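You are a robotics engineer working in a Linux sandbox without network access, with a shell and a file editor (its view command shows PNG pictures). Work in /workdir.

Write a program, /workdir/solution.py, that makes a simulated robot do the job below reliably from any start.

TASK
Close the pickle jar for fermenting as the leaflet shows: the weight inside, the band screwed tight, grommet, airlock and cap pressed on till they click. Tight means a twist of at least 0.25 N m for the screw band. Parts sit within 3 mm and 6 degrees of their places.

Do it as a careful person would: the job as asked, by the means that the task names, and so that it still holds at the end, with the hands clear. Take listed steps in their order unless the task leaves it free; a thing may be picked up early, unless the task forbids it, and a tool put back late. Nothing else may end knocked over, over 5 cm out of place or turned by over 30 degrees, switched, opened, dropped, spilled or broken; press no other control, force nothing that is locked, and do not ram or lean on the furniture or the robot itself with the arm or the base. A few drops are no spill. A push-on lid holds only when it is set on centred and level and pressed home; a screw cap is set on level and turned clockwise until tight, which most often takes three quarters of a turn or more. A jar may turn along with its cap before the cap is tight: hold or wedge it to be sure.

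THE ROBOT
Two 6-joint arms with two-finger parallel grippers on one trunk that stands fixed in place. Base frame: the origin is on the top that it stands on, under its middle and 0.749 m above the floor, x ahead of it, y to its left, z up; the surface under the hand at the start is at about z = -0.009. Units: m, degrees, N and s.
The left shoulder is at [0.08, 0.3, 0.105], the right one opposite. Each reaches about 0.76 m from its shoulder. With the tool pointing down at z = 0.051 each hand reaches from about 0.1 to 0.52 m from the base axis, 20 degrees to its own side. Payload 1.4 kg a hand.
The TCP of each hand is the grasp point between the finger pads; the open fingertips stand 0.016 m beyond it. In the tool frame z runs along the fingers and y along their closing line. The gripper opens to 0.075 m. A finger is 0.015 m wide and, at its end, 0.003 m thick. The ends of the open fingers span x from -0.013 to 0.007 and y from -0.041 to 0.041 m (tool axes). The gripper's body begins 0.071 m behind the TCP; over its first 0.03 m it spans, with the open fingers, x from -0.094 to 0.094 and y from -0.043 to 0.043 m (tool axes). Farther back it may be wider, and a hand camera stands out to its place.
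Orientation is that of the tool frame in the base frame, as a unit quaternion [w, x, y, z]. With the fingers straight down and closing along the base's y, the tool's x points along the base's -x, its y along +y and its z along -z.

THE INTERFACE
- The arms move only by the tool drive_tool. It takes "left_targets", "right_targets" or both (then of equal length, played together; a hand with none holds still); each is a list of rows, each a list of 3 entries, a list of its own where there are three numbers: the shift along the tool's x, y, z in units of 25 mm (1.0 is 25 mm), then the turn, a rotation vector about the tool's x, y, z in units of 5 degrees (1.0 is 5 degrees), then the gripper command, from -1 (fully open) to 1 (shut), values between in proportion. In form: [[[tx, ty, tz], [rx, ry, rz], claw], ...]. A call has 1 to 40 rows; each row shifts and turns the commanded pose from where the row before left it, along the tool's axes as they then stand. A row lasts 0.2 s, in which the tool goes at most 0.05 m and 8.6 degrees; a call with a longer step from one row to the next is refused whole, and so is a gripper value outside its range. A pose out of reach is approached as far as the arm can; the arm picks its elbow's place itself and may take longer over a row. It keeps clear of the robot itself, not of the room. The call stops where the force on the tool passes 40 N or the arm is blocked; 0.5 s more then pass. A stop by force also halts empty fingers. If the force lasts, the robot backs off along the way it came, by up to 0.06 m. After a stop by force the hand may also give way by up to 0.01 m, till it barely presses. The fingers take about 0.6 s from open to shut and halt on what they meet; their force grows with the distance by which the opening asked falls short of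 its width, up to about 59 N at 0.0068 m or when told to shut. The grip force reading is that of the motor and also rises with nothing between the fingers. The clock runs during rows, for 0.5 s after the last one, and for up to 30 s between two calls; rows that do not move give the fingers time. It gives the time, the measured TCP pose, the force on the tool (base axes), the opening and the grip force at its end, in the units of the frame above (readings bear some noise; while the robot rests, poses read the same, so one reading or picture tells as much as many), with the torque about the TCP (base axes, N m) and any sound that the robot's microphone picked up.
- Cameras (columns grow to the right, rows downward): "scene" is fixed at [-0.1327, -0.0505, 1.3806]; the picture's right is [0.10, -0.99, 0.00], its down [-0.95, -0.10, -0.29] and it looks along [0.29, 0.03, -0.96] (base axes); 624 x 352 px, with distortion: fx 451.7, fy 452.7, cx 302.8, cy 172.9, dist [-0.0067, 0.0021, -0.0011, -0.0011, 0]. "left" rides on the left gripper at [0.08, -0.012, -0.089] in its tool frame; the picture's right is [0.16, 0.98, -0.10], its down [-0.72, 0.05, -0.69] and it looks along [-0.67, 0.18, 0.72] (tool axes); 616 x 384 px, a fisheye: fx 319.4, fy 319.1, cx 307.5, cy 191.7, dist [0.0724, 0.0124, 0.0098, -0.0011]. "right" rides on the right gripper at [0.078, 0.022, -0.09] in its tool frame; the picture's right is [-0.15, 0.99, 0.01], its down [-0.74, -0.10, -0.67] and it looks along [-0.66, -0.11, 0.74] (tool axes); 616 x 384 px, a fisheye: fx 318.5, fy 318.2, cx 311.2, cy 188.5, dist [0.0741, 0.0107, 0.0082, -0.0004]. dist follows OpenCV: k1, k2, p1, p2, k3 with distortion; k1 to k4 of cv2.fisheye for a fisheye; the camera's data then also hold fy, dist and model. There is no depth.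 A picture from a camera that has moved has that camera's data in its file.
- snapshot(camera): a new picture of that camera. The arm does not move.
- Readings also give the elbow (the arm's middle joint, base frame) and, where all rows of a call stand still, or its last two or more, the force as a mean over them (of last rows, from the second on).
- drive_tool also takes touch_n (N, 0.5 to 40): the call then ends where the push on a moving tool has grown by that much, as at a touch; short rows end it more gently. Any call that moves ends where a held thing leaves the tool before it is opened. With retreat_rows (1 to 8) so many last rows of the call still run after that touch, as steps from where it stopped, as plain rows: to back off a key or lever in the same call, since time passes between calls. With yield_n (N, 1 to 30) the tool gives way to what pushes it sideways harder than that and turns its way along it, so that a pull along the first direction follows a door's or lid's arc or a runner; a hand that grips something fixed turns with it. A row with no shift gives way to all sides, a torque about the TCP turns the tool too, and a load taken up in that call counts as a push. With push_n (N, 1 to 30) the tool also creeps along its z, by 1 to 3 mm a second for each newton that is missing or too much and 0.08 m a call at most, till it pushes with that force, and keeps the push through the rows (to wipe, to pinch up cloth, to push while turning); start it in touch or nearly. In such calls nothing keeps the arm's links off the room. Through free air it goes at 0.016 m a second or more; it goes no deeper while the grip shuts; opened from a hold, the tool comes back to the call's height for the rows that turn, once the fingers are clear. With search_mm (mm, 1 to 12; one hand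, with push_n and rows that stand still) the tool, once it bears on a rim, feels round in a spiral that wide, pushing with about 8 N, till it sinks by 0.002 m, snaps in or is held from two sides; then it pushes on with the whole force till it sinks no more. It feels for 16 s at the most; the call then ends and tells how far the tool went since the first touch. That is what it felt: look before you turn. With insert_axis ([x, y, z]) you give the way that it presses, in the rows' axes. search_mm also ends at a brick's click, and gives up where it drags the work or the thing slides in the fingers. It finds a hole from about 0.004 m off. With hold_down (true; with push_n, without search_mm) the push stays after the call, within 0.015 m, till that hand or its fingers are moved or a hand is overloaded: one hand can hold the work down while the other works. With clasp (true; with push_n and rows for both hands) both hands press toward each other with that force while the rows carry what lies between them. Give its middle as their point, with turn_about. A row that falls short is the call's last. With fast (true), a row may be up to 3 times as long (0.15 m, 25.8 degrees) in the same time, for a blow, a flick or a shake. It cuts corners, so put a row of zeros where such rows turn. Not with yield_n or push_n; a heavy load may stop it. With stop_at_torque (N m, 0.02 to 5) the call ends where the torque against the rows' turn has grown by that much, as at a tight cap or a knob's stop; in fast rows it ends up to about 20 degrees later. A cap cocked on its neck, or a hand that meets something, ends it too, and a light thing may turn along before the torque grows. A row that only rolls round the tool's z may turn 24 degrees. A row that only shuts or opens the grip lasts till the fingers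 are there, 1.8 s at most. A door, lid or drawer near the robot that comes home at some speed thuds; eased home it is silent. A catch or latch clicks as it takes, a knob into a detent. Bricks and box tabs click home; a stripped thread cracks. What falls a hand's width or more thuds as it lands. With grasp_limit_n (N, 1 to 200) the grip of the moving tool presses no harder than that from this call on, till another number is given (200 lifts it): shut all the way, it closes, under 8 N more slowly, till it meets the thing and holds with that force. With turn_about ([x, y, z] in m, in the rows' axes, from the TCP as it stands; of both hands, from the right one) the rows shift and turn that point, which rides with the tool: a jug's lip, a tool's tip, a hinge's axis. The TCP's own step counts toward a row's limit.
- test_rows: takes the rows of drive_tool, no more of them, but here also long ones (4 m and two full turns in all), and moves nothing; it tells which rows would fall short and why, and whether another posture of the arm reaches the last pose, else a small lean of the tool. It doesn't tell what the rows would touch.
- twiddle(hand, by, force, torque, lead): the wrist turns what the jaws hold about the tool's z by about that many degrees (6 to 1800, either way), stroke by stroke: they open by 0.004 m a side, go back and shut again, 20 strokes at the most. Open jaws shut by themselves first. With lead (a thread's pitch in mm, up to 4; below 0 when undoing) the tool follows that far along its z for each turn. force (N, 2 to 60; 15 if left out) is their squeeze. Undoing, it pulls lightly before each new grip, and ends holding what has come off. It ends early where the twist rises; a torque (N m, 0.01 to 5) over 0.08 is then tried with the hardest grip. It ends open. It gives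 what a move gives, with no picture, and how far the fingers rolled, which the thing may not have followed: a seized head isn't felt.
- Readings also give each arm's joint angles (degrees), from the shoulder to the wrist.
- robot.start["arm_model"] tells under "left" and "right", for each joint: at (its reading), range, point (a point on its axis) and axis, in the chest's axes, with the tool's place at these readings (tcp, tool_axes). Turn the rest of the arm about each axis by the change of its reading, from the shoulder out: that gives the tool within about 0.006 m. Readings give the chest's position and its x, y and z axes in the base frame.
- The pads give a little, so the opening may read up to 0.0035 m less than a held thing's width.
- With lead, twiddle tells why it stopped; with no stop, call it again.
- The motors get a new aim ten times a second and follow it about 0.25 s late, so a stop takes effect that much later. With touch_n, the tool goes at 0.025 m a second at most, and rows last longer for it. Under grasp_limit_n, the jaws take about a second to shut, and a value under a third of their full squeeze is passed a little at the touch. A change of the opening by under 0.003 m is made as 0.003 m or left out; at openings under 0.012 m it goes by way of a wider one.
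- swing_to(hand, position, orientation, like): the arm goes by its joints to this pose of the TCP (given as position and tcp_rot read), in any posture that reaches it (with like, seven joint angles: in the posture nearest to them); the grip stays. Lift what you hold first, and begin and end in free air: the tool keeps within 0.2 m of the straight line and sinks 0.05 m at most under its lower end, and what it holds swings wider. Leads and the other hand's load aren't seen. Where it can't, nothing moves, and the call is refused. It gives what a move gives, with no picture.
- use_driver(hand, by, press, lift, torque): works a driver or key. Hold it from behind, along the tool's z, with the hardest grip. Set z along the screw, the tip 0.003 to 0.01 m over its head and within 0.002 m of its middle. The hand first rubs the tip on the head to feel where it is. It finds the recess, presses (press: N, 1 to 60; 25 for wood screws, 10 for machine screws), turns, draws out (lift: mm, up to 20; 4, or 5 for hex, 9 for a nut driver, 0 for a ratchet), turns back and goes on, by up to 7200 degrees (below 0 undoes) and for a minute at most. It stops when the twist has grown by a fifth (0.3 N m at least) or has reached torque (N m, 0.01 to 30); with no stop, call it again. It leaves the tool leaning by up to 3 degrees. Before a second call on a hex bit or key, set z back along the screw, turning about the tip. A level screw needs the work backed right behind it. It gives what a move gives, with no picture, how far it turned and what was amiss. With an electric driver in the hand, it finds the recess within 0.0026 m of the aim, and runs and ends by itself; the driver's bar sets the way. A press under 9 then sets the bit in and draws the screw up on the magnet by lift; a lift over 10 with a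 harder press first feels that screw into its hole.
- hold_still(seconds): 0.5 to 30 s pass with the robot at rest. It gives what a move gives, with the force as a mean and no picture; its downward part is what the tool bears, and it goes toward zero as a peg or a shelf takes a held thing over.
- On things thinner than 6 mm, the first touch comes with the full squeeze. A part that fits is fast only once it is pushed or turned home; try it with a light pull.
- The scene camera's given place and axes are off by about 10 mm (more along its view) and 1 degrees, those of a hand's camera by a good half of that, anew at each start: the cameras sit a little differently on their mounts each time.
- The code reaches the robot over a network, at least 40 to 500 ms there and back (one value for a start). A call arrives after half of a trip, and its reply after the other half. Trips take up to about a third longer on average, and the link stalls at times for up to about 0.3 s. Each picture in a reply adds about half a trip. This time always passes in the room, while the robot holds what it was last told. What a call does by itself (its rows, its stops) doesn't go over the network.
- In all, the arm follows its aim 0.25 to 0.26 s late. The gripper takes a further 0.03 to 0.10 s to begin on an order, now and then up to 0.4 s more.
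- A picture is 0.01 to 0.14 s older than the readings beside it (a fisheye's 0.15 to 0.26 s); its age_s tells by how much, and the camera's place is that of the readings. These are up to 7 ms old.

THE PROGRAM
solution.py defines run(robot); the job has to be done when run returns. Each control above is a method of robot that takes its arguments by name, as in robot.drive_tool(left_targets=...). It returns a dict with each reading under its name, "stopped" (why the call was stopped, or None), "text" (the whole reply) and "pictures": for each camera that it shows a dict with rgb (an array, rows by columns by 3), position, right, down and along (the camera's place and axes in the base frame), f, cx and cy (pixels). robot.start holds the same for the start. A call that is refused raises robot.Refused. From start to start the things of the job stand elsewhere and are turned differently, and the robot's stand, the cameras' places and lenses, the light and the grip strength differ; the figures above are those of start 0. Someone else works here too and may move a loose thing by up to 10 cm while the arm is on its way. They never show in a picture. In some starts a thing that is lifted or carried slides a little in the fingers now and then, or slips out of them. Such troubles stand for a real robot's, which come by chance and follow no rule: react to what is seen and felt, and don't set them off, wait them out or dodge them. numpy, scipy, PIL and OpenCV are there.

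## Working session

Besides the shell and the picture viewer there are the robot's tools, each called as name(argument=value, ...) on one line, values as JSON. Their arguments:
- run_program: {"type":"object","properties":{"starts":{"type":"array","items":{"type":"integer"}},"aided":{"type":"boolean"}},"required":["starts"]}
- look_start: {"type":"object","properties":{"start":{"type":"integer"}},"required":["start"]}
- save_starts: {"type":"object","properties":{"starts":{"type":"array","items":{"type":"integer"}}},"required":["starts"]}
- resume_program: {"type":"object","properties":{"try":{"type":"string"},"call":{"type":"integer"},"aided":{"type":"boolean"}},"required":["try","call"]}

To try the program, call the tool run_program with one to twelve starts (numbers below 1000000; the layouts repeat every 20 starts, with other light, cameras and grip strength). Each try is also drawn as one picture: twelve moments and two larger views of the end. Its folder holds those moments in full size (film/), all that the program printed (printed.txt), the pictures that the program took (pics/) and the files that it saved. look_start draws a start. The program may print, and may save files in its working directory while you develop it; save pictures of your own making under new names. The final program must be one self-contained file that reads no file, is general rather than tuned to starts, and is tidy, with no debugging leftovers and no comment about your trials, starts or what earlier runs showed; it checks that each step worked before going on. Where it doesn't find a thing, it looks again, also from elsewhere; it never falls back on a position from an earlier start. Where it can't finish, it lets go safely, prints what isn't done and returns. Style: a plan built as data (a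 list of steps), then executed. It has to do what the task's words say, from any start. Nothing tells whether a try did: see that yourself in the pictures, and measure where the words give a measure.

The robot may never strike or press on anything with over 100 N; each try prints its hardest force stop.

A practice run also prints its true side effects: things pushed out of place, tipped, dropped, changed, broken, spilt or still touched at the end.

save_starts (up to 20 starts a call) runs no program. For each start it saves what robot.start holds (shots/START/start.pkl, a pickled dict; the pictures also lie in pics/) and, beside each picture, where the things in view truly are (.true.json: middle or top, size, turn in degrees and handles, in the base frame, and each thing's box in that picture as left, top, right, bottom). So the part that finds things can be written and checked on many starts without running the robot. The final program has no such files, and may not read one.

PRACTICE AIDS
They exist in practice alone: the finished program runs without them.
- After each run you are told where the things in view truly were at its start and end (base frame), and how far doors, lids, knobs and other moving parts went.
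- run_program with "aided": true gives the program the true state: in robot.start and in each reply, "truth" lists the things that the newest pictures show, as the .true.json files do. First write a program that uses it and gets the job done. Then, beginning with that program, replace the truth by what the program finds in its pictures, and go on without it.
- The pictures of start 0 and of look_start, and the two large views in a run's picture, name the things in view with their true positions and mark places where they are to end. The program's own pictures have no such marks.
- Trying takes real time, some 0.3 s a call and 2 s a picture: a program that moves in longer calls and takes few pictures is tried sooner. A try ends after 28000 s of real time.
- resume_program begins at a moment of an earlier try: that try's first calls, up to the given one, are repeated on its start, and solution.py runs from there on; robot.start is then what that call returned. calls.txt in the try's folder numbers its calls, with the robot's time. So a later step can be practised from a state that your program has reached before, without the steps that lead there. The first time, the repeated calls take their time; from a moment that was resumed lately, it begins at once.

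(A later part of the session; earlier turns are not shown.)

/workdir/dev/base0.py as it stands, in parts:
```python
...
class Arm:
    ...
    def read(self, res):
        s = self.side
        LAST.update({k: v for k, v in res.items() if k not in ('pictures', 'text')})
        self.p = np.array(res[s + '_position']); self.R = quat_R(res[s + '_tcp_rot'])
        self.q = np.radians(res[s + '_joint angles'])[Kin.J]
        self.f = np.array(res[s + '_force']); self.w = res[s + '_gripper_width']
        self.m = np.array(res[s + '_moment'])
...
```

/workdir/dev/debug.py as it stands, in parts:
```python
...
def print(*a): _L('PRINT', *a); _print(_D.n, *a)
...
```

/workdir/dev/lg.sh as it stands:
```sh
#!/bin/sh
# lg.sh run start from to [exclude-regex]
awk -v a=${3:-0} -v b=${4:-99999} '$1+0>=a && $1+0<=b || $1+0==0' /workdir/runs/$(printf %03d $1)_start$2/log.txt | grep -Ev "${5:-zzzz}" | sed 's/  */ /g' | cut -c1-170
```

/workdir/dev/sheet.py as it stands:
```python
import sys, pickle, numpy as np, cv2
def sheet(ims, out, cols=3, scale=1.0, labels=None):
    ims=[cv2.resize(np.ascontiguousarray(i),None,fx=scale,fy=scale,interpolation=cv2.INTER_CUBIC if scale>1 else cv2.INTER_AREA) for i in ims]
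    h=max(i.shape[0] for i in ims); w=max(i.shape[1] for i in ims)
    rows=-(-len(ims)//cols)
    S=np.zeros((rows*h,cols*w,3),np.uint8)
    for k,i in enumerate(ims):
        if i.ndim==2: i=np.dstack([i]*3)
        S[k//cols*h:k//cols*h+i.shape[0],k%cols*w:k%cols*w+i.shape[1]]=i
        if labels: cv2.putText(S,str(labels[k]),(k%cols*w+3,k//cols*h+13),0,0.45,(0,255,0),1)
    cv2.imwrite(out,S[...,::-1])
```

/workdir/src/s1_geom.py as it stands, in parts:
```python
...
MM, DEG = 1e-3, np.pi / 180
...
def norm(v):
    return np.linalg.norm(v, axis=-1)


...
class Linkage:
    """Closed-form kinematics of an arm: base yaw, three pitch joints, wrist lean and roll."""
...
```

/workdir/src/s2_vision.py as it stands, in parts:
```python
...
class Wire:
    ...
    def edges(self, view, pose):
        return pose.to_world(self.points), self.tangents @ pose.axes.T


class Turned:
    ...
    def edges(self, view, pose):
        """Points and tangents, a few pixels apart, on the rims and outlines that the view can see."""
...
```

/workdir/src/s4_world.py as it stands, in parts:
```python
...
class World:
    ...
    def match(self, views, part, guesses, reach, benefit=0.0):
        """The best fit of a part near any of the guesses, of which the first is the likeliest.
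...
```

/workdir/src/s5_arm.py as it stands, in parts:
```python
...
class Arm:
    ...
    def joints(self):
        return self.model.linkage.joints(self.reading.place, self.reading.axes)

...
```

```bash
cd /workdir/dev && cat common.py | head -40; cat > t_lim.py <<'EOF'
exec(open('common.py').read())
import glob
for d in sorted(glob.glob('../runs/01[6-9]_*')+glob.glob('../runs/020_*')):
    try: R=pickle.load(open(d+'/rec.pkl','rb')); L=pickle.load(open(d+'/looks.pkl','rb'))
    except Exception: continue
    out=[d[8:]]
    for side in('left','right'):
        lk=Linkage(R[0][2]['arm_model'][side],np.array(R[0][2]['chest position']))
        rs=[r for n,k,r in R if not isinstance(r,str) and f'{side}_joint angles' in r]
        J=np.array([r[f'{side}_joint angles'] for r in rs]); i=J[:,4].argmax(); r=rs[i]
        q=lk.joints(np.array(r[f'{side}_position']),Rotation.from_quat(np.roll(r[f'{side}_tcp_rot'],-1)).as_matrix())
        e=L[-1]['arms'][side]['errors']
        out.append(f"{side[0]} max {J[i,4]:.1f} mine {q[3]/DEG:.1f} lim {lk.limits[3,0]/DEG:.1f} err {e[3]/DEG:.1f} true {(q[3]+e[3])/DEG:.1f} |")
    print(*out)
print(R[0][2]['arm_model']['right']['range'])
EOF
python t_lim.py
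```

```text
import pickle,json,glob,sys,os,time
os.environ['OMP_NUM_THREADS']=os.environ['OPENBLAS_NUM_THREADS']='1'
for _f in sorted(glob.glob('/workdir/src/s[0-9]_*.py')): exec(compile(open(_f).read(),_f,'exec'))
from sheet import sheet
cv2.setNumThreads(1)
np.set_printoptions(linewidth=220,suppress=True,precision=2)
NAMES={'pickle jar':'jar','glass weight':'weight','sealing ring':'ring','vented lid':'lid','airlock float':'float','screw band':'band','grommet':'grommet','airlock':'airlock','airlock cap':'cap','pickling board':'board','pickling leaflet':'leaflet'}
def rd(r,h): return Pose(np.array(r[h+'_position']),Rotation.from_quat(np.roll(r[h+'_tcp_rot'],-1)).as_matrix())
def survey_log(s): return pickle.load(open(glob.glob(f'/workdir/runs/01[01]_start{s}/log.pkl')[0],'rb'))
def crop(view, P, size=310, marks=True, pad=24):
    U = view.project(P); u = (U.max(0) + U.min(0)) / 2; k = size / (np.ptp(U, axis=0).max() + pad)
    M = np.array([[-k, 0, size / 2 + k * u[0]], [0, -k, size / 2 + k * u[1]]])
    im = cv2.warpAffine(view.image, M, (size, size), flags=cv2.INTER_CUBIC)
    im = (255 * (im / max(np.percentile(im, 99.5),1)).clip(0, 1) ** 0.7).astype(np.uint8)
    if marks:
        for p,c in zip(U @ M[:, :2].T + M[:, 2],sample(view.clear,U)): cv2.circle(im, tuple((p * 16).astype(int)), 8, (0, 0, 255) if c>.5 else (255,0,255), -1, cv2.LINE_AA, 4)
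    return im
def overlay(view, P, im=None, col=(0,255,255)):
    im = view.image.clip(0,255).astype(np.uint8) if im is None else im
    for p in view.project(P):
        if abs(p).max()<2000: cv2.circle(im, tuple((p * 16).astype(int)), 10, col, -1, cv2.LINE_AA, 4)
    return im
def pmap(f,xs):
    import multiprocessing as mp
    with mp.get_context('fork').Pool(2) as p: return p.map(f,xs,1)
def load_survey(s):
    L=survey_log(s); st=L[0]; M={}
    for i,h in enumerate(('left','right')):
        K=Linkage(st['arm_model'][h],np.array(st['chest position']))
        M[h]=ArmModel(K,rd(st,h),View(st['pictures'][h]),st[h+'_gripper_width'])
    M['scene']=FixedCamera()
    V=[View(L[3]['pictures']['scene'],M['scene'])]
    for e in L[4:]:
        h=e['cam']; V.append(M[h].view(e['pictures'][h],e['read'][h+'_gripper_width']))
    for e in L[1:3]:
        h=e['cam']; V.append(M[h].view(e['pictures'][h],e['read'][h+'_gripper_width']))
    for v,e in zip(V,L[3:]):
        v.arms=[x for h in('left','right') for x in M[h].bodies(M[h].linkage.joints(rd(e['read'],h).place,rd(e['read'],h).axes),e['read'][h+'_gripper_width'])[:2 if e['cam']==h else None]]
    T={}
    for e in L: T.update({NAMES[t['name']]:t for t in e['truth'] if t['name'] in NAMES})
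016_start1 l max 85.9 mine -9.6 lim -10.8 err 2.3 true -7.3 | r max 83.1 mine -6.9 lim -10.7 err 0.9 true -6.0 |
016_start14 l max 84.9 mine -8.6 lim -10.8 err -3.3 true -11.9 | r max 85.1 mine -8.7 lim -10.8 err -3.5 true -12.3 |
016_start19 l max 83.5 mine -7.2 lim -10.7 err -1.0 true -8.2 | r max 82.9 mine -6.6 lim -10.8 err 1.2 true -5.4 |
016_start3 l max 86.0 mine -9.7 lim -10.8 err -1.6 true -11.3 | r max 83.3 mine -7.0 lim -10.8 err -4.0 true -11.0 |
017_start1 l max 86.2 mine -9.9 lim -10.8 err 2.4 true -7.5 | r max 83.4 mine -7.1 lim -10.7 err 1.0 true -6.1 |
017_start15 l max 85.6 mine -9.3 lim -10.8 err 2.7 true -6.6 | r max 85.0 mine -8.8 lim -10.8 err 0.4 true -8.4 |
017_start3 l max 86.9 mine -10.8 lim -10.8 err -1.4 true -12.2 | r max 84.2 mine -7.9 lim -10.8 err -4.0 true -11.9 |
017_start8 l max 83.3 mine -7.1 lim -10.8 err -1.3 true -8.4 | r max 83.3 mine -7.0 lim -10.8 err -2.5 true -9.5 |
018_start1 l max 86.1 mine -9.8 lim -10.8 err 2.5 true -7.3 | r max 85.4 mine -9.0 lim -10.7 err 1.0 true -8.0 |
018_start22 l max 85.2 mine -9.1 lim -10.8 err -1.0 true -10.1 | r max 85.1 mine -8.8 lim -10.7 err -1.3 true -10.1 |
018_start26 l max 85.3 mine -9.1 lim -10.7 err 5.8 true -3.3 | r max 87.7 mine -11.5 lim -10.8 err -2.1 true -13.6 |
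018_start3 l max 85.3 mine -8.9 lim -10.8 err -1.5 true -10.4 | r max 85.0 mine -8.7 lim -10.8 err -4.1 true -12.8 |
018_start31 l max 85.6 mine -9.4 lim -10.8 err 1.2 true -8.2 | r max 83.9 mine -7.7 lim -10.8 err 2.0 true -5.7 |
018_start34 l max 85.0 mine -8.8 lim -10.8 err -3.1 true -11.9 | r max 85.4 mine -9.2 lim -10.8 err -3.6 true -12.8 |
018_start38 l max 86.0 mine -9.7 lim -10.7 err 1.5 true -8.2 | r max 85.4 mine -9.1 lim -10.8 err -2.4 true -11.4 |
018_start8 l max 85.2 mine -8.9 lim -10.8 err -1.3 true -10.2 | r max 83.5 mine -7.1 lim -10.8 err -2.4 true -9.5 |
019_start26 l max 86.4 mine -10.1 lim -10.7 err 5.7 true -4.4 | r max 85.0 mine -8.7 lim -10.8 err -2.1 true -10.8 |
019_start31 l max 83.4 mine -7.2 lim -10.8 err 1.2 true -5.9 | r max 86.2 mine -9.9 lim -10.8 err 2.0 true -7.9 |
019_start40 l max 85.9 mine -9.6 lim -10.8 err -2.2 true -11.8 | r max 83.1 mine -6.8 lim -10.8 err 0.5 true -6.4 |
019_start45 l max 85.8 mine -9.4 lim -10.8 err -0.3 true -9.7 | r max 85.7 mine -9.5 lim -10.8 err -0.9 true -10.4 |
019_start47 l max 85.8 mine -9.4 lim -10.8 err 0.8 true -8.6 | r max 83.1 mine -6.9 lim -10.8 err 1.0 true -5.9 |
019_start49 l max 85.0 mine -8.9 lim -10.8 err 2.5 true -6.4 | r max 85.9 mine -9.7 lim -10.7 err -0.2 true -9.9 |
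019_start50 l max 86.2 mine -10.0 lim -10.8 err -3.5 true -13.6 | r max 84.8 mine -8.6 lim -10.8 err 0.3 true -8.3 |
019_start52 l max 85.0 mine -8.8 lim -10.8 err -2.1 true -10.8 | r max 86.2 mine -9.9 lim -10.8 err 2.5 true -7.5 |
019_start53 l max 83.1 mine -6.9 lim -10.8 err -1.0 true -7.9 | r max 83.2 mine -7.0 lim -10.8 err -4.6 true -11.6 |
019_start56 l max 85.7 mine -9.4 lim -10.8 err 3.1 true -6.3 | r max 82.8 mine -6.5 lim -10.7 err 4.7 true -1.9 |
019_start57 l max 84.8 mine -8.7 lim -10.8 err 0.2 true -8.4 | r max 85.5 mine -9.2 lim -10.8 err -3.1 true -12.4 |
019_start59 l max 85.8 mine -9.6 lim -10.8 err -0.9 true -10.6 | r max 84.8 mine -8.6 lim -10.8 err 1.2 true -7.4 |
020_start31 l max 85.6 mine -9.5 lim -10.8 err 1.2 true -8.3 | r max 84.5 mine -8.1 lim -10.8 err 2.0 true -6.2 |
020_start34 l max 85.3 mine -9.0 lim -10.8 err -3.1 true -12.1 | r max 85.1 mine -9.1 lim -10.8 err -3.5 true -12.6 |
020_start35 l max 86.0 mine -9.8 lim -10.7 err 2.9 true -7.0 | r max 85.5 mine -9.2 lim -10.7 err 0.5 true -8.7 |
020_start42 l max 85.8 mine -9.5 lim -10.8 err -1.3 true -10.9 | r max 86.2 mine -10.1 lim -10.7 err -1.4 true -11.5 |
020_start43 l max 84.6 mine -8.3 lim -10.8 err -1.6 true -9.9 | r max 84.7 mine -8.5 lim -10.8 err -3.9 true -12.4 |
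020_start44 l max 85.8 mine -9.5 lim -10.8 err -2.4 true -12.0 | r max 85.6 mine -9.3 lim -10.8 err -0.9 true -10.3 |
020_start45 l max 86.0 mine -9.8 lim -10.8 err -0.3 true -10.1 | r max 84.8 mine -8.5 lim -10.8 err -0.9 true -9.4 |
020_start47 l max 85.6 mine -9.3 lim -10.8 err 0.8 true -8.5 | r max 84.4 mine -8.2 lim -10.8 err 0.9 true -7.4 |
020_start48 l max 85.3 mine -9.0 lim -10.8 err -1.2 true -10.2 | r max 83.1 mine -6.8 lim -10.8 err -2.6 true -9.3 |
020_start50 l max 85.5 mine -9.3 lim -10.8 err -3.4 true -12.7 | r max 85.2 mine -9.0 lim -10.8 err 0.3 true -8.8 |
020_start53 l max 83.5 mine -7.0 lim -10.8 err -0.9 true -8.0 | r max 83.7 mine -7.3 lim -10.8 err -4.8 true -12.1 |
020_start56 l max 86.0 mine -9.6 lim -10.8 err 3.1 true -6.5 | r max 86.6 mine -10.2 lim -10.7 err 4.9 true -5.4 |
[[-148.0, 173.0], [-88.0, 118.0], [0.0, 0.0], [2.0, 175.0], [-88.0, 88.0], [2.0, 178.0], [-118.0, 118.0]]
```

```bash
cd /workdir/dev && cat > t_lim.py <<'EOF'
import glob,pickle,re,numpy as np
rows=[]
for d in sorted(glob.glob('../runs/01[7-9]_*')+glob.glob('../runs/020_*')):
    try: R=pickle.load(open(d+'/rec.pkl','rb'))
    except Exception: continue
    for l in open(d+'/log.txt'):
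        m=re.match(r' *(\d+) +([lr]) n(\d+) \(.*?\) e\((.*?)\) F\((.*?)\)',l)
        if m:
            side='left' if m[2]=='l' else 'right'; r=R[int(m[1])][2]
            e=np.array(m[4].split(),float); F=np.array(m[5].split(),float)
            if F[2]<5: rows.append([*r[side+'_joint angles'],np.linalg.norm(e[:2]),int(m[3])])
A=np.array(rows)
for j,edges in((4,[60,70,76,80,81,82,83,83.5,84,84.5,85,86,88]),(3,[2,10,15,20,25,30,40,60,100,140,150,160,175])):
    for a,b in zip(edges,edges[1:]):
        s=(A[:,j]>=a)&(A[:,j]<b)&((A[:,4]<82)|(j==4))
        if s.any(): print(j,a,b,s.sum(),np.percentile(A[s,7],[50,90,100]).round(1))
EOF
python t_lim.py; ./lg.sh 20 42 420 552 '^ *[0-9]+ +[lr] n[0-9]|blend|lower \(|twist' | cut -c1-170 | head -100
```

```text
4 60 70 1466 [ 1.3  3.  16.9]
4 70 76 1981 [ 1.3  3.1 10. ]
4 76 80 3537 [ 1.4  2.9 10.1]
4 80 81 464 [1.3 2.8 9.5]
4 81 82 357 [ 1.6  3.7 11.8]
4 82 83 314 [ 1.6  4.6 16.7]
4 83 83.5 205 [ 1.6  3.1 16.9]
4 83.5 84 105 [ 1.6  5.2 12.8]
4 84 84.5 119 [ 1.5 11.2 14.3]
4 84.5 85 110 [ 1.4  3.2 14.9]
4 85 86 139 [1.4 3.2 4.9]
4 86 88 19 [1.3 5.4 7.9]
3 25 30 16 [1.4 2.  2.2]
3 30 40 142 [1.1 2.  5.5]
3 40 60 671 [ 1.5  5.9 11.8]
3 60 100 7689 [ 1.3  3.  16.9]
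3 100 140 2525 [1.5 3.2 8.9]
3 140 150 105 [1.4 3.3 4.9]
3 150 160 8 [1.4 2.3 2.9]
 0 === look over the table t=0.0
 420 sight check_hold ['r'] r10 s0.64 d(-2.0 -2.8 2.3) ax(-0.3 -0.0) sd(1.6 2.4 2.1)
 420 hold airlock float (-1.9 -0.0 0.6) ax(-21.8 0.1)
 420 sight sight_seat ['r'] r31 s0.51 d(-0.6 -0.6 1.4) ax(0.1 -0.5) sd(0.6 0.8 1.3)
 420 SEAT airlock float own mid(0.3 -0.1 41.6) t0.3 T(-1 -3 44) t2
 420 PRESENTED airlock float r p22 me(-0.2 -0.9 42.7) T(-1 -3 44) t2
 434 LOWERED 1.7 T(1 1 30) t26
 434 let_go
 438 inspect
 439 watch right True q(58 88 -64 4 2 0) d0.19
 440 sight views_of_top ['r'] r31 s0.50 d(-0.5 -0.0 1.4) ax(0.3 -0.3) sd(0.8 1.2 1.3)
 440 like 0.00
 440 like 0.00
 441 watch left True q(-49 123 -82 -5 -7 10) d0.31
 442 sight views_of_top ['l'] r31 s0.45 d(1.5 -3.9 0.6) ax(0.1 0.3) sd(1.5 2.0 1.4)
 442 like 0.00
 442 like 0.00
 442 INSPECT airlock float False me(5.0 6.7 27.6) t2.2 T(368 54 20) t89
 442 PRINT Setback: the airlock float has not dropped into its place.
 442 recover
 442 inspect
 443 watch right True q(58 88 -64 4 2 0) d0.19
 444 sight views_of_top ['r'] r31 s0.50 d(-0.6 -0.1 1.4) ax(0.2 -0.2) sd(0.8 1.2 1.3)
 444 like 0.00
 444 like 0.00
 445 watch left True q(-49 123 -82 -5 -7 10) d0.31
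 446 sight views_of_top ['l'] r31 s0.45 d(1.6 -4.0 0.6) ax(0.1 0.3) sd(1.5 2.0 1.4)
 446 like 0.00
 446 like 0.00
 446 INSPECT airlock float False me(5.0 6.7 27.6) t2.2 T(368 54 20) t89
 446 present
 446 take
 446 grip left cost 3.3 q(-53 82 -59 -1 1 1) pitch 22
 446 grip right cost 3.8 q(57 75 -52 4 3 -0) pitch 24
 449 note airlock float False s0.14 (253 30 198) t28.5 T(368 54 20) t89
 449 PRINT Setback: the airlock float is not where it was.
 449 recover
 449 present
 449 find
 452 note airlock float False s0.23 (369 50 17) t89.1 T(368 54 20) t89
 463 note airlock float True s0.43 (367 52 21) t92.5 T(368 54 20) t89
 463 take
 463 grip left cost inf q(-62 57 -146 151 45 159) pitch 22
 463 grip right cost inf q(74 43 -85 51 -67 -96) pitch 24
 463 rearrange
 463 take
 463 grip left cost 12.3 q(-31 46 -56 3 -18 -13) pitch 105
 463 grip right cost 16.1 q(36 27 -26 -8 31 44) pitch 120
 465 note airlock float True s0.56 (365 53 20) t92.4 T(368 54 20) t89
 465 grip left cost 14.0 q(-30 48 -59 5 -18 -15) pitch 105
 475 sight check_hold ['l'] r10 s0.68 d(3.1 -1.0 1.1) ax(-56.3 10.6) sd(1.5 0.7 3.1)
 475 hold airlock float (-2.8 -0.7 1.7) ax(55.6 -0.0)
 475 set_down
 483 LOWERED -0.1 T(412 179 20) t90
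 483 let_go
 487 take
 487 grip left cost inf q(-20 51 -160 178 0 181) pitch 22
 487 grip right cost inf q(73 2 -0 -5 -65 -83) pitch 24
 487 rearrange
 487 take
 487 grip left cost 5.6 q(-19 93 -123 72 -0 1) pitch 50
 487 grip right cost 9.4 q(69 23 -23 18 -33 -91) pitch 55
 489 note airlock float True s0.58 (412 182 23) t90.9 T(413 182 20) t89
 489 grip left cost 6.3 q(-19 93 -124 72 -0 1) pitch 50
 496 sight check_hold ['l'] r10 s0.69 d(0.1 -0.4 -0.8) ax(-54.2 18.5) sd(3.3 0.7 1.1)
 496 hold airlock float (0.4 -0.4 1.0) ax(43.9 -0.1)
 496 set_down
 502 LOWERED 1.6 T(411 181 27) t135
 502 let_go
 505 take
 505 grip left cost 4.5 q(-24 101 -135 83 23 -61) pitch 22
 505 grip right cost 5.2 q(67 32 -33 37 -40 -1) pitch 24
 507 note airlock float True s0.47 (406 192 20) t92.1 T(399 188 20) t89
 507 grip left cost inf q(-5 47 -160 183 -22 -169) pitch 22
 507 rearrange
 507 take
 507 grip left cost 6.1 q(-14 95 -127 74 -9 13) pitch 50
 507 grip right cost inf q(42 31 -46 52 42 73) pitch 120
 509 note airlock float True s0.36 (419 180 18) t94.4 T(399 188 20) t89
 509 grip left cost 10.6 q(-17 90 -121 72 -5 10) pitch 55
 514 PRINT Setback: the hand met something on its way.
 514 recover
 515 present
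 515 take
 515 grip left cost inf q(-10 41 -156 188 -15 -172) pitch 22
 515 grip right cost inf q(72 0 -0 -20 -67 -63) pitch 24
 515 rearrange
 515 take
 515 grip left cost 12.0 q(-17 90 -121 72 -5 10) pitch 55
 515 grip right cost inf q(40 30 -44 49 43 67) pitch 120
 517 note airlock float True s0.38 (416 183 18) t95.0 T(399 188 20) t89
 517 grip left cost 12.9 q(-17 91 -123 73 -5 10) pitch 55
 520 PRINT Setback: the hand met something on its way.
 520 recover
 521 present
 521 take
 521 grip left cost inf q(-10 39 -157 191 -16 -171) pitch 22
 521 grip right cost inf q(73 -0 -0 -21 -68 -62) pitch 24
 521 rearrange
 521 take
```

```bash
cd /workdir/dev && cat cr.py; python cr.py 20:42:465-517 20:43:715-760; ./lg.sh 20 43 715 790 '^ *[0-9]+ +[lr] n[0-9]|blend|lower \(|twist|sight' | cut -c1-170 | head -30; cat t_pres.py; python t_pres.py 19 20 | tail -30
```

```text
import sys,pickle,cv2,glob,numpy as np
from sheet import sheet
# cr.py run:start:lo-hi[:label] ...
I=[]
for a in sys.argv[1:]:
    r,s,rg,*lab=a.split(':'); lo,hi=map(int,rg.split('-'))
    for n,l,j in pickle.load(open(glob.glob(f'/workdir/runs/{int(r):03d}_start{s}/crops.pkl')[0],'rb')):
        if lo<=n<=hi and (not lab or lab[0] in l): I.append(cv2.imdecode(j,1)[...,::-1])
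sheet(I,'/workdir/v/a.png',min(7,len(I))); print(len(I))
16
 0 === look over the table t=0.0
 715 note airlock cap False s0.22 (241 90 174) t29.4 T(201 -59 17) t180
 715 PRINT Setback: the airlock cap is not where it was.
 715 recover
 715 present
 715 find
 718 note airlock cap True s0.63 (193 -59 20) t1.0 T(201 -59 17) t180
 718 take
 718 grip left cost 2.9 q(-69 70 -87 36 0 -3) pitch 18
 718 grip right cost 3.2 q(61 99 -119 48 4 -1) pitch 22
 721 note airlock cap True s0.70 (193 -62 17) t1.0 T(201 -59 17) t180
 721 weigh 11.2 -> (193.5 -61.8 11.2)
 721 grip left cost 3.6 q(-69 70 -88 37 -0 -3) pitch 18
 730 LOWERED 0.5 
 730 weigh 11.7 -> (193.3 -61.5 11.7)
 737 hold airlock cap (-1.1 0.3 0.5) ax(-17.5 0.1)
 739 hold airlock cap (-1.2 0.5 0.4) ax(-17.5 0.2)
 739 SEAT airlock cap own mid(-0.3 -0.4 34.9) t0.2 T(0 0 34) t180
 742 watch right True q(71 108 -68 -1 -3 7) d0.34
 745 hold airlock cap (-1.0 0.5 0.4) ax(-17.6 0.2)
 745 SEAT airlock cap own mid(0.8 0.9 16.3) t0.1 T(1 2 15) t180
 746 SEAT airlock cap side mid(0.3 1.8 16.6) t0.1 T(1 2 15) t180
 746 PRESENTED airlock cap l p18 me(0.2 1.4 16.8) T(1 2 15) t180
 752 LOWERED 9.4 T(-1 0 9) t180
 760 LOWERED 9.0 T(0 0 9) t180
 769 LOWERED 8.9 T(-1 1 9) t180
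 777 LOWERED 8.8 T(0 0 9) t180
 784 LOWERED 8.9 T(0 1 9) t180
 ~~~~~~~~~~^^^^^^^^^^^^^^^^^^^^^^^^^^^^^^^^^
 File "solution.py", line 1997, in g
exec(open('common.py').read())
# replays the pictures of each presentation and compares the estimated gap with the truth
_sight=sight; CR=[]
def sight(view,shape,*a):
    r=_sight(view,shape,*a); P=shape.edges(view,r)[0]
    if len(P) and SHOW and not (os.environ.get('SIDE') and view.arm.load):
        im=crop(view,P,220); cv2.putText(im,f"{view.L['n']} {r.support:.2f}",(2,12),0,.45,(0,255,0),1); CR.append(im)
    SUP.append(r.support); return r
SUP=[]; SHOW=None
def one(d):
    R=Replay(d); J=R.job; groups=[]; out=[]; E=[]
    for L in R.looks:
        if L['caller']=='take': groups.append([L])
        elif L['caller'] in('sight_seat','sight_gap') and groups and L['n']-groups[-1][-1]['n']<12: groups[-1].append(L)
    for g in groups:
        if len(g)<3 or (SHOW and not SHOW[0]<=g[0]['n']<=SHOW[1]): continue
        hold=jar=None; S=[]; SUP.clear(); nside=0
        try:
          for i,L in enumerate(g):
            v=R.at(L); J.look=lambda a=None: v; W=J.world; arm=next(a for a in J.arms if a.load); p=arm.load
            if arm.width<.003: raise Setback
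            if hold: arm.hold=hold
            if jar: W.poses[JAR]=jar
            if i==0: J.check_hold(arm,v,0.5*MM,3*MM); h0=arm.hold
            elif i==1: J.place_jar(blend(J.sight_seat(arm,.015))); top=W.poses[JAR].at(W.seat_shape().height); S=[(top,scatter(UP,1.5*MM,3*MM))]
            else:
                new=J.sight_seat(arm,7*MM) if v.arm is arm else J.sight_gap(arm); S+=new; nside+=len(new)*(v.arm is not arm); J.place_jar(blend(S))
            hold,jar=arm.hold,W.poses[JAR]
        except Setback as e: out.append(f'{R.name} {g[0]["n"]} {p.name} SETBACK {e}'); continue
        me=(arm.held.at(p.shape.middle)-jar.at(p.seat+p.shape.middle)+(top-blend(S))*UP)*1e3
        t,j=v.T[NAMES[p.name]],v.T['jar']; T=np.r_[np.array(t['centre'][:2])-j['centre'][:2],t['centre'][2]-t['size'][2]/2-j['foot_top_z'][0]-p.seat]*1e3
        E.append((p.name,me-T))
        if VERB or norm((me-T)[:2])>1.6 or abs(me-T)[2]>2 or not nside: out.append(f'{R.name} {g[0]["n"]} {p.name.split()[-1]} {arm.side[0]} p{angle_between(arm.tool.axis,-UP)/DEG:.0f} err {(me-T).round(1)} tilt {angle_between(arm.held.axis,UP)/DEG:.0f}/{t["tilt"]} slide {((hold.at(p.grip.tip)-h0.at(p.grip.tip))*1e3).round(1)} side {nside} sup {np.round(SUP[-4:],2)}')
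    return out,E
if __name__=='__main__':
    VERB='-v' in sys.argv; A=[a for a in sys.argv[1:] if a!='-v']
    if ':' in A[0]:
        for a in A:
            r,s,n=a.split(':'); SHOW=(int(n),int(n)); VERB=1; print(*one(rundir(int(r),s))[0],sep='\n')
        sheet(CR,'/workdir/v/a.png',7)
    else:
        res=pmap(one,rundirs(*map(int,A)))
        for o,_ in res:
            for l in o: print(l)
        E=[e for _,x in res for e in x]
        for p in PARTS[1:]:
            e=np.array([v for n,v in E if n==p.name])
            if len(e): print(p.name,len(e),'mean',e.mean(0).round(1),'sd',e.std(0).round(1))
020:35 387 airlock r p18 err [ 0.1  1.2 -1.8] tilt 0/1 slide [0.2 0.5 0.2] side 0 sup [0.64 0.56 0.57 0.53]
020:35 425 float r p26 err [ 0.2  0.8 -0.9] tilt 0/2 slide [-0.2  0.1 -0.2] side 0 sup [0.72 0.61 0.74 0.52]
020:35 463 cap r p23 err [-0.5 -0.2 -1.1] tilt 2/1 slide [-0.1 -0.5  0.1] side 0 sup [0.61 0.59 0.63 0.52]
020:42 64 weight l p10 err [-0.4 -0.5 -4.8] tilt 1/0 slide [-0.1 -0.2 -0.6] side 1 sup [0.45 0.36 0.32 0.23]
020:42 117 ring l p9 err [ 0.1  0.5 -2.1] tilt 0/1 slide [-0.5 -0.5 -0.8] side 1 sup [0.71 0.39 0.4  0.37]
020:42 414 float r p22 err [ 0.8  2.1 -1.3] tilt 0/2 slide [-0.1  0.2 -0.7] side 0 sup [0.65 0.47 0.64 0.51]
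020:43 150 lid r p13 err [ 1.2 -0.3  0.3] tilt 0/1 slide [ 0.2  0.1 -0.1] side 0 sup [0.56 0.66 0.5  0.51]
020:43 306 grommet r p20 err [-1.6 -2.1 -1.1] tilt 0/0 slide [-0.2 -0.1 -0.6] side 0 sup [0.35 0.37 0.53]
020:43 422 airlock r p19 err [ 0.3 -0.  -0.9] tilt 1/1 slide [ 0.  -0.2 -0.2] side 0 sup [0.58 0.45 0.5  0.4 ]
020:43 510 cap r p21 err [ 0.4 -0.  -0.3] tilt 1/0 slide [-0.1  0.   0.6] side 0 sup [0.64 0.49 0.65 0.47]
020:45 59 weight l p8 err [-0.7  2.1  0.1] tilt 1/4 slide [ 0.2  0.  -1. ] side 2 sup [0.43 0.41 0.26 0.3 ]
020:45 115 ring l p9 err [ 0.2 -0.4 -2.2] tilt 0/1 slide [-0.1  0.2 -0.4] side 2 sup [0.7  0.42 0.36 0.42]
020:47 106 ring l p10 err [ 0.4 -0.5 -3.2] tilt 0/1 slide [-0.3  0.2 -0.7] side 1 sup [0.69 0.43 0.33 0.44]
020:47 444 float r p28 err [-0.4 -0.4 -0. ] tilt 0/2 slide [-0.3  0.5 -0.3] side 0 sup [0.69 0.43 0.67 0.46]
020:48 121 ring l p8 err [-0.7 -0.  -3.9] tilt 0/2 slide [-0.  -0.4 -0.1] side 1 sup [0.73 0.53 0.32 0.4 ]
020:48 324 grommet r p30 err [ 0.  -0.5 -0.6] tilt 0/1 slide [ 0.2 -0.1  0.3] side 0 sup [0.62 0.35 0.58]
020:48 448 cap l p20 err [-0.8 -0.6 -2.5] tilt 0/2 slide [-0.3  0.2 -0.2] side 1 sup [0.59 0.47 0.48 0.52]
020:50 174 ring r p11 err [-1.7 -1.   1.1] tilt 0/1 slide [-0.3  0.2  0.3] side 1 sup [0.72 0.38 0.32 0.47]
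020:50 292 lid l p10 err [ 0.8 -0.6 -0.2] tilt 0/0 slide [-0.1 -0.2 -0.7] side 0 sup [0.55 0.64 0.48 0.2 ]
020:53 68 weight r p8 err [-1.8 -0.7 -1.1] tilt 0/2 slide [ 0.1  0.2 -0.2] side 1 sup [0.42 0.37 0.29 0.31]
020:53 115 ring l p28 err [-3.1  1.8  2.6] tilt 0/1 slide [ 0.6 -0.   1.3] side 0 sup [0.66 0.33 0.67 0.32]
020:56 445 cap r p22 err [-0.   0.  -0.1] tilt 0/2 slide [-0.4  0.4  0.2] side 0 sup [0.63 0.5  0.65 0.48]
screw band 19 mean [ 0.1 -0.1  0.2] sd [0.6 0.7 0.6]
vented lid 19 mean [ 0.4 -0.  -0.2] sd [0.6 0.6 0.6]
sealing ring 22 mean [-0.4  0.3 -1.3] sd [1.  0.9 1.9]
airlock cap 19 mean [-0.4 -0.1 -0.1] sd [0.4 0.5 0.9]
airlock float 18 mean [-0.1  0.5 -0.3] sd [0.6 0.7 0.6]
glass weight 21 mean [-0.8  0.2 -1.2] sd [0.6 0.8 1.1]
grommet 19 mean [-0.3 -0.3 -0.6] sd [0.5 0.6 0.7]
airlock 19 mean [ 0.1 -0.1 -0.2] sd [0.4 0.6 0.8]
```

View /workdir/v/a.png

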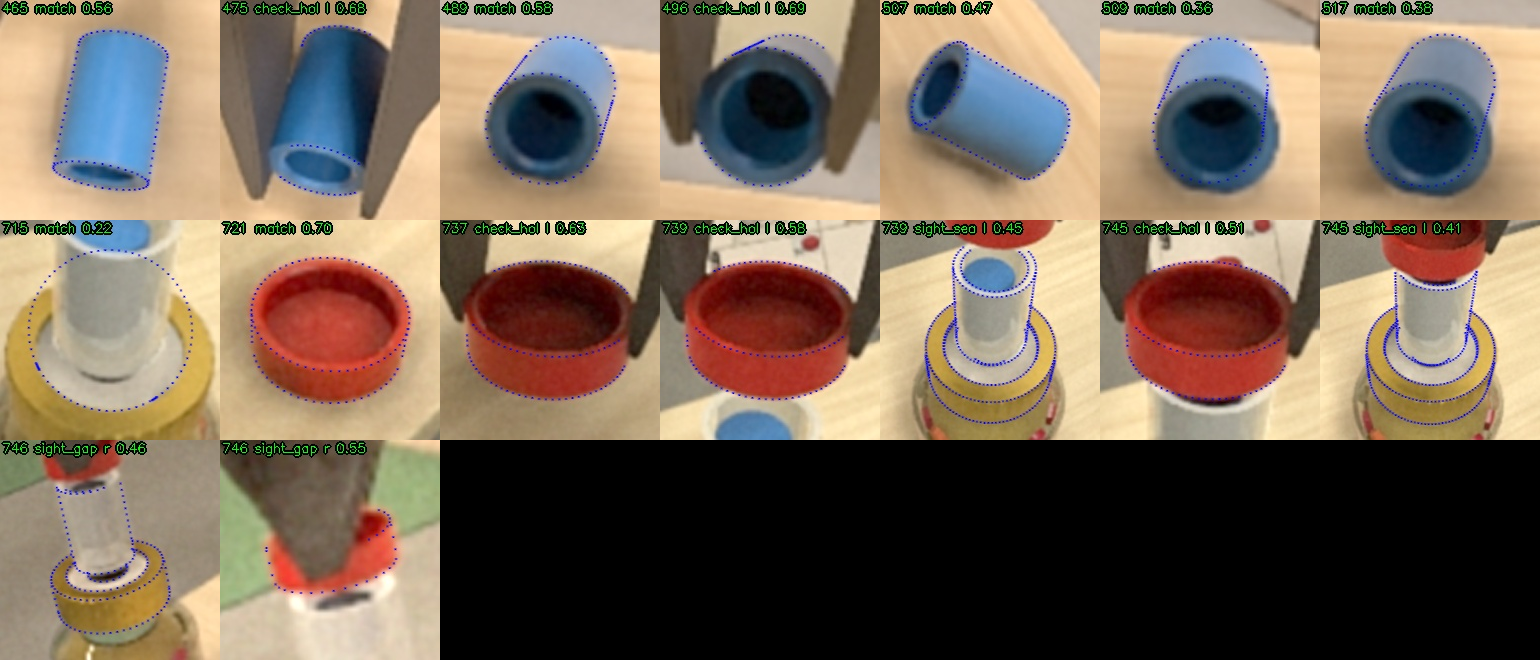

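```bash
cd /workdir/dev && ./lg.sh 20 44 1 30 '^ *[0-9]+ +[lr] n[0-9]|blend|lower \(|twist|sight|grip ' | cut -c1-150 | grep -i float;  ./lg.sh 20 44 425 457 '^ *[0-9]+ +[lr] n[0-9]|blend|lower \(|twist|sight' | cut -c1-150 | head -32; echo; ./lg.sh 20 53 145 200 'blend|lower \(|twist|sight' | cut -c1-150 | head -62
```

```text
 27 note airlock float True s0.25 (-18 -111 3) t90.8 T(-18 -113 4) t90
 0 === look over the table t=0.0
 431 LOWERED -2.3 T(330 -112 21) t22
 431 let_go
 434 take
 434 grip left cost inf q(-81 -16 0 -104 -47 -159) pitch 22
 434 grip right cost inf q(55 84 -145 41 49 80) pitch 38
 434 rearrange
 434 take
 434 grip left cost 10.4 q(-96 42 -46 1 2 -71) pitch 90
 434 grip right cost inf q(128 56 -92 0 -15 -20) pitch 130
 438 note airlock float True s0.51 (-21 -109 2) t92.1 T(-18 -113 4) t90
 438 grip left cost inf q(-127 46 -79 27 50 74) pitch 40
 438 take
 438 grip left cost 2.0 q(-69 24 -15 -8 20 51) pitch 10
 438 grip right cost 1.1 q(35 102 -133 76 7 -30) pitch 15
 442 note airlock cap True s0.72 (333 -105 14) t1.5 T(331 -111 14) t0
 442 weigh 7.5 -> (332.6 -105.2 7.6)
 442 grip right cost 6.2 q(31 96 -126 69 13 -19) pitch 40
 450 LOWERED 1.1 
 450 weigh 8.7 -> (331.9 -106.0 8.7)
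 457 hold airlock cap (2.0 -0.2 -1.3) ax(-37.1 0.1)
 457 set_down
 457 PRINT Setback: there is no way to set the airlock cap down.
 457 recover
 457 present
 457 set_down
 457 PRINT Setback: there is no way to set the airlock cap down.
 457 recover
 457 present
 457 set_down
 457 PRINT Setback: there is no way to set the airlock cap down.
 457 recover

 0 === look over the table t=0.0
 145 l n3 (260 -131 132) e(-0.4 -0.7 6.9) F(0 -1 12) Mz0.03 w6.1 me(-1.2 0.5 0.7) t0.4 T(0 0 0) t0
 145 LOWERED -0.3 T(0 0 0) t0
 145 let_go
 146 l n3 (260 -132 133) e(-0.7 0.1 3.2) F(-3 6 1) Mz-0.02 w6.1 me(-1.7 0.2 1.7) t0.2 T(0 0 0) t0
 147 l n2 (260 -131 133) e(-0.7 0.6 3.1) F(1 -2 2) Mz0.01 w16.0 T(0 0 0) t0
 148 l n5 (260 -132 148) e(0.1 0.0 0.1) F(-3 6 -3) Mz0.01 w16.0 T(0 0 0) t0
 149 l n5 (255 -120 172) e(1.8 -1.0 -2.6) F(0 -1 -2) Mz-0.01 w16.0 T(0 0 0) t0
 149 inspect
 150 l n4 (255 -85 166) e(-0.4 1.2 -1.8) F(2 -5 2) Mz0.01 w74.9 T(0 0 0) t0
 150 watch left True q(-62 68 -55 16 -1 -3) d0.19
 151 like 0.89
 152 r n22 (149 -223 231) e(-1.3 1.3 0.5) F(0 -0 2) Mz0.00 w74.9 T(0 0 0) t0
 152 watch right True q(41 131 -91 -7 1 -3) d0.31
 153 like 0.94
 153 INSPECT sealing ring True me(-0.6 0.3 0.8) t0.6 T(0 0 0) t0
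 153 === lay the lid on the ring t=289.2
 153 present
 153 take
 153 grip left cost inf q(-35 119 -133 9 -22 108) pitch 22
 153 grip right cost 7.4 q(78 28 -16 -1 27 -79) pitch 28
 155 l n53 (9 676 350) e(-2.3 0.0 -3.1) F(-1 3 5) Mz-0.02 w74.9 T(147 208 12) t0
 156 r n28 (161 200 69) e(1.3 -0.8 -0.7) F(-3 -8 -2) Mz-0.03 w74.9 T(147 208 12) t0
 157 note vented lid True s0.73 (131 210 12) t0.3 T(147 208 12) t0
 157 weigh 7.3 -> (131.1 210.0 7.4)
 157 grip right cost 8.3 q(78 30 -20 2 27 -78) pitch 28
 158 r n6 (141 206 38) e(1.3 -0.2 1.6) F(-1 -6 -1) Mz0.02 w74.9 T(147 208 12) t0
 159 r n3 (139 207 37) e(1.2 0.3 1.2) F(-1 -5 -1) Mz0.01 w74.9 T(147 208 12) t0
 160 r n3 (136 207 32) e(1.4 -1.0 -1.5) F(2 6 1) Mz0.01 w74.9 T(147 208 12) t0
 161 r n3 (136 209 31) e(1.6 0.1 0.2) F(-1 -6 -1) Mz-0.01 w74.9 T(147 208 12) t0
 162 r n3 (136 207 27) e(1.3 -1.3 -2.3) F(2 6 1) Mz0.01 w74.9 T(147 208 12) t0
 163 r n3 (136 208 27) e(1.2 -0.7 -0.4) F(-1 -5 -1) Mz0.03 w74.9 T(147 208 12) t0
 164 r n3 (135 209 26) e(0.7 -0.4 0.4) F(2 5 5) Mz-0.04 w74.9 T(147 208 12) t0
 164 LOWERED 1.2 
 164 weigh 8.6 -> (131.7 209.6 8.6)
 165 r n4 (136 209 30) e(0.5 0.7 0.9) F(-2 -7 -1) Mz-0.03 w74.9 T(147 208 12) t0
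 166 r n3 (136 206 27) e(0.4 -0.9 -2.8) F(2 8 1) Mz-0.01 w74.9 T(147 208 12) t0
 167 r n3 (136 207 31) e(-0.1 -1.2 -2.3) F(2 6 1) Mz0.02 w74.9 T(147 208 12) t0
 168 r n2 (136 209 34) e(0.4 0.7 1.4) F(-0 -1 -0) Mz0.00 w0.0 T(122 217 1) t14
 168 PRINT Setback: the fingers did not close on the vented lid.
 168 recover
 169 l n5 (8 677 386) e(-0.6 1.0 0.5) F(0 -2 -4) Mz0.00 w74.9 T(122 217 1) t14
 170 r n6 (137 209 70) e(0.7 -0.9 -1.5) F(2 6 1) Mz0.02 w0.0 T(122 217 1) t14
 170 present
 170 take
 170 grip left cost inf q(-37 118 -132 7 -22 114) pitch 22
 170 grip right cost 10.4 q(78 30 -20 1 27 -78) pitch 28
 171 l n4 (9 676 352) e(-2.1 0.1 -1.5) F(0 2 3) Mz0.00 w74.9 T(122 217 1) t14
 172 r n3 (156 199 69) e(-0.0 -0.7 -2.1) F(2 5 0) Mz0.03 w73.7 T(122 217 1) t14
 173 note vented lid True s0.32 (119 214 12) t16.7 T(122 217 1) t14
 173 grip right cost inf q(93 26 -15 -1 -39 75) pitch 22
 173 rearrange
 173 take
 173 grip left cost 9.6 q(-33 95 -125 13 -8 -25) pitch 35
 173 grip right cost 11.6 q(76 32 -28 5 38 -89) pitch 55
 175 r n51 (210 -443 262) e(-1.0 0.7 -0.9) F(1 -1 2) Mz0.07 w73.7 T(122 217 1) t14
 176 l n35 (133 212 71) e(-0.8 2.1 -1.7) F(0 1 1) Mz-0.06 w74.9 T(122 217 1) t14
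 177 note vented lid True s0.64 (107 221 3) t14.3 T(122 217 1) t14
 177 grip left cost inf q(-144 83 -142 18 26 25) pitch 35
 177 take
 177 grip left cost 0.2 q(18 88 -109 32 -1 2) pitch 10
 177 grip right cost inf q(80 -24 0 197 -52 106) pitch 130
```

```bash
cd /workdir && ls runs/020_start53/film | head -20; python - <<'EOF'
import cv2,glob,pickle,numpy as np
def pic(d,n):
    L=pickle.load(open(d+'/looks.pkl','rb')); l=[x for x in L if x['n']==n][0]
    f=glob.glob(f"{d}/pics/{l['pic']:03d}_{l['side']}.png") or glob.glob(f"{d}/pics/*{n:03d}_{l['side']}.png")
    return cv2.imread(f[0])[::-1,::-1]
a=np.hstack([pic('runs/020_start53',157),pic('runs/020_start53',177)])
L=pickle.load(open('runs/020_start44/looks.pkl','rb')); print([(x['n'],x['side'],x['caller']) for x in L if x['n']>370])
b=np.hstack([pic('runs/020_start44',438),pic('runs/020_start53',173)])
cv2.imwrite('v/a.png',np.vstack([a,b]))
EOF
cd dev; ./lg.sh 20 44 385 425 '^ *[0-9]+ +[lr] n[0-9]|blend|lower \(|twist|sight' | cut -c1-150 | tail -22
```

```text
00_0s.png
01_19s.png
02_96s.png
03_125s.png
04_164s.png
05_204s.png
06_289s.png
07_364s.png
08_451s.png
09_558s.png
10_763s.png
11_867s.png
 398 present
 398 take
 398 grip left cost inf q(-127 46 -78 26 51 73) pitch 38
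 398 grip right cost inf q(131 28 -68 -24 -19 -10) pitch 24
 398 rearrange
 398 take
 398 grip left cost 14.6 q(-94 37 -42 -5 -11 -69) pitch 105
 398 grip right cost 10.8 q(136 94 -123 37 -23 -18) pitch 90
 401 note airlock float True s0.46 (-20 -108 2) t90.0 T(-18 -113 4) t90
 401 grip right cost 15.6 q(112 116 -136 42 6 -42) pitch 70
 403 note airlock float True s0.49 (-21 -110 3) t89.3 T(-18 -113 4) t90
 403 grip right cost inf q(128 56 -92 0 -15 -20) pitch 130
 403 take
 403 grip left cost 2.4 q(-65 37 -36 26 -2 -2) pitch 25
 403 grip right cost 0.9 q(22 90 -112 30 -8 49) pitch 10
 405 note airlock cap True s0.76 (293 -197 13) t1.4 T(294 -198 14) t0
 405 weigh 7.5 -> (293.2 -197.0 7.4)
 405 grip right cost 1.7 q(22 90 -112 29 -9 49) pitch 10
 415 LOWERED -0.6 
 415 weigh 6.8 -> (293.5 -197.2 6.8)
 423 hold airlock cap (-0.4 -0.4 -0.1) ax(-9.5 -0.0)
 423 set_downTraceback (most recent call last):
  File "<stdin>", line 6, in <module>
  File "<stdin>", line 5, in pic
IndexError: list index out of range
```

View /workdir/v/a.png

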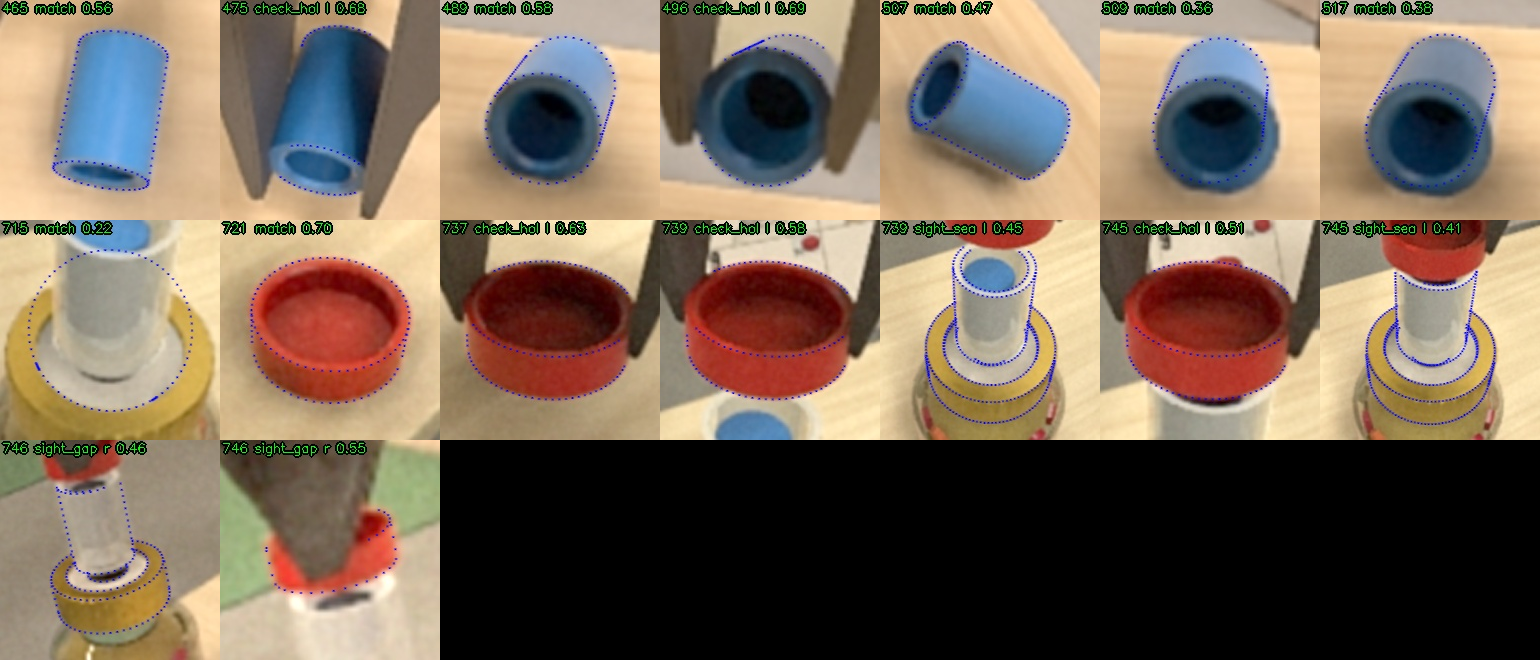

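```bash
cd /workdir/dev && sed -n 40,200p common.py; ls ../runs/020_start53/pics | sed -n '1,8p;60,66p'
```

```text
    for e in L: T.update({NAMES[t['name']]:t for t in e['truth'] if t['name'] in NAMES})
    return M,V,T
def foot(t): return np.r_[t['centre'][:2],t['foot_top_z'][0]]
def calibrated(s):
    M,V,T=load_survey(s); E,b=pickle.load(open('/workdir/dev/cal.pkl','rb'))[s]; b=Pose(*b)
    for h in M: M[h].errors=E[h]
    for v in V: v.place()
    tb=T['board']; G=b.carrying(Pose(np.zeros(3),np.eye(3)).seen_from(Pose(foot(tb)+.015*UP,about(UP,tb['yaw']*DEG))))
    return M,V,T,b,G
def run_views(path,s):
    M,V,T,b,G=calibrated(s); out=[]
    for e in pickle.load(open(f'/workdir/runs/{path}_start{s}/log.pkl','rb')):
        T=dict(T); T.update({NAMES[t['name']]:t for t in e.get('truth',[]) if t['name'] in NAMES})
        h=e.get('cam')
        if h in('left','right') and e['read']:
            v=M[h].view(e['pictures'][h],e['read'][h+'_gripper_width']); v.tag=e['tag']; v.T=T; v.side=h; v.w=e['read'][h+'_gripper_width']; out.append(v)
    return M,out,b,G
class Fake:
    class Refused(Exception): pass
BY={p.name:p for p in PARTS}; BY['pickle jar']=JAR
def _p(x): return x and Pose(*x)
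def rundir(run,s): return f'/workdir/runs/{run:03d}_start{s}'
class Replay:
    def __init__(self,run,s=None):
        self.dir=rundir(run,s) if s is not None else run; self.rec=pickle.load(open(self.dir+'/rec.pkl','rb')); self.looks=pickle.load(open(self.dir+'/looks.pkl','rb'))
        self.files=sorted((f for f in glob.glob(self.dir+'/pics/*.png') if not f.split('/')[-1].startswith('000_')),key=lambda f:int(f.split('/')[-1].split('_')[0]))
        r=Fake(); r.start=self.rec[0][2]
        for c,p in r.start['pictures'].items(): p['rgb']=cv2.imread(f'{self.dir}/pics/000_{c}.png')[...,::-1]
        self.job=Job(r); self.name=self.dir.split('/')[-1].replace('_start',':')
    def at(self,n):
        L=n if isinstance(n,dict) else next(l for l in self.looks if l['n']==n); J=self.job
        for a in J.arms:
            d=L['arms'][a.side]; a.reading=_p(d['reading']); a.width=a.opening=d['width']; a.load=BY.get(d['load']); a.hold=_p(d['hold']); a.model.errors=d['errors']; a.model.cast=d['cast']
        J.scene_camera.errors,J.scene_camera.cast=L['scene']
        w=L['world']
        if w:
            W=J.world=World.__new__(World); W.board=_p(w['board']); W.leaflet=_p(w['leaflet']); W.table=W.board.place[2]-BOARD_SIZE[2]; W.poses={BY[k]:_p(v) for k,v in w['poses'].items()}; W.fitted=[BY[k] for k in w['fitted']]
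        pic=dict(self.rec[L['n']][2]['pictures'][L['side']]); f=self.files[L['pic']-1]; assert L['side'] in f; pic['rgb']=cv2.imread(f)[...,::-1]
        arm={a.side:a for a in J.arms}.get(L['side'])
        v=arm.model.view(pic,arm.width) if arm else View(pic,J.scene_camera)
        v.arms=[b for e in J.arms for b in e.model.bodies(e.joints,e.width)[:2 if e is arm else None]]
        v.arm=arm; v.T={NAMES.get(k,k):t for k,t in L['truth'].items()}; v.L=L
        return v
def rundirs(*runs): return [d for r in runs for d in sorted(glob.glob(f'/workdir/runs/{r:03d}_start*')) if os.path.exists(d+'/looks.pkl')]
000_left.json
000_left.png
000_right.json
000_right.png
000_scene.json
000_scene.png
007_scene.json
007_scene.png
177_left.png
180_right.json
180_right.png
185_right.json
185_right.png
202_right.json
202_right.png
```

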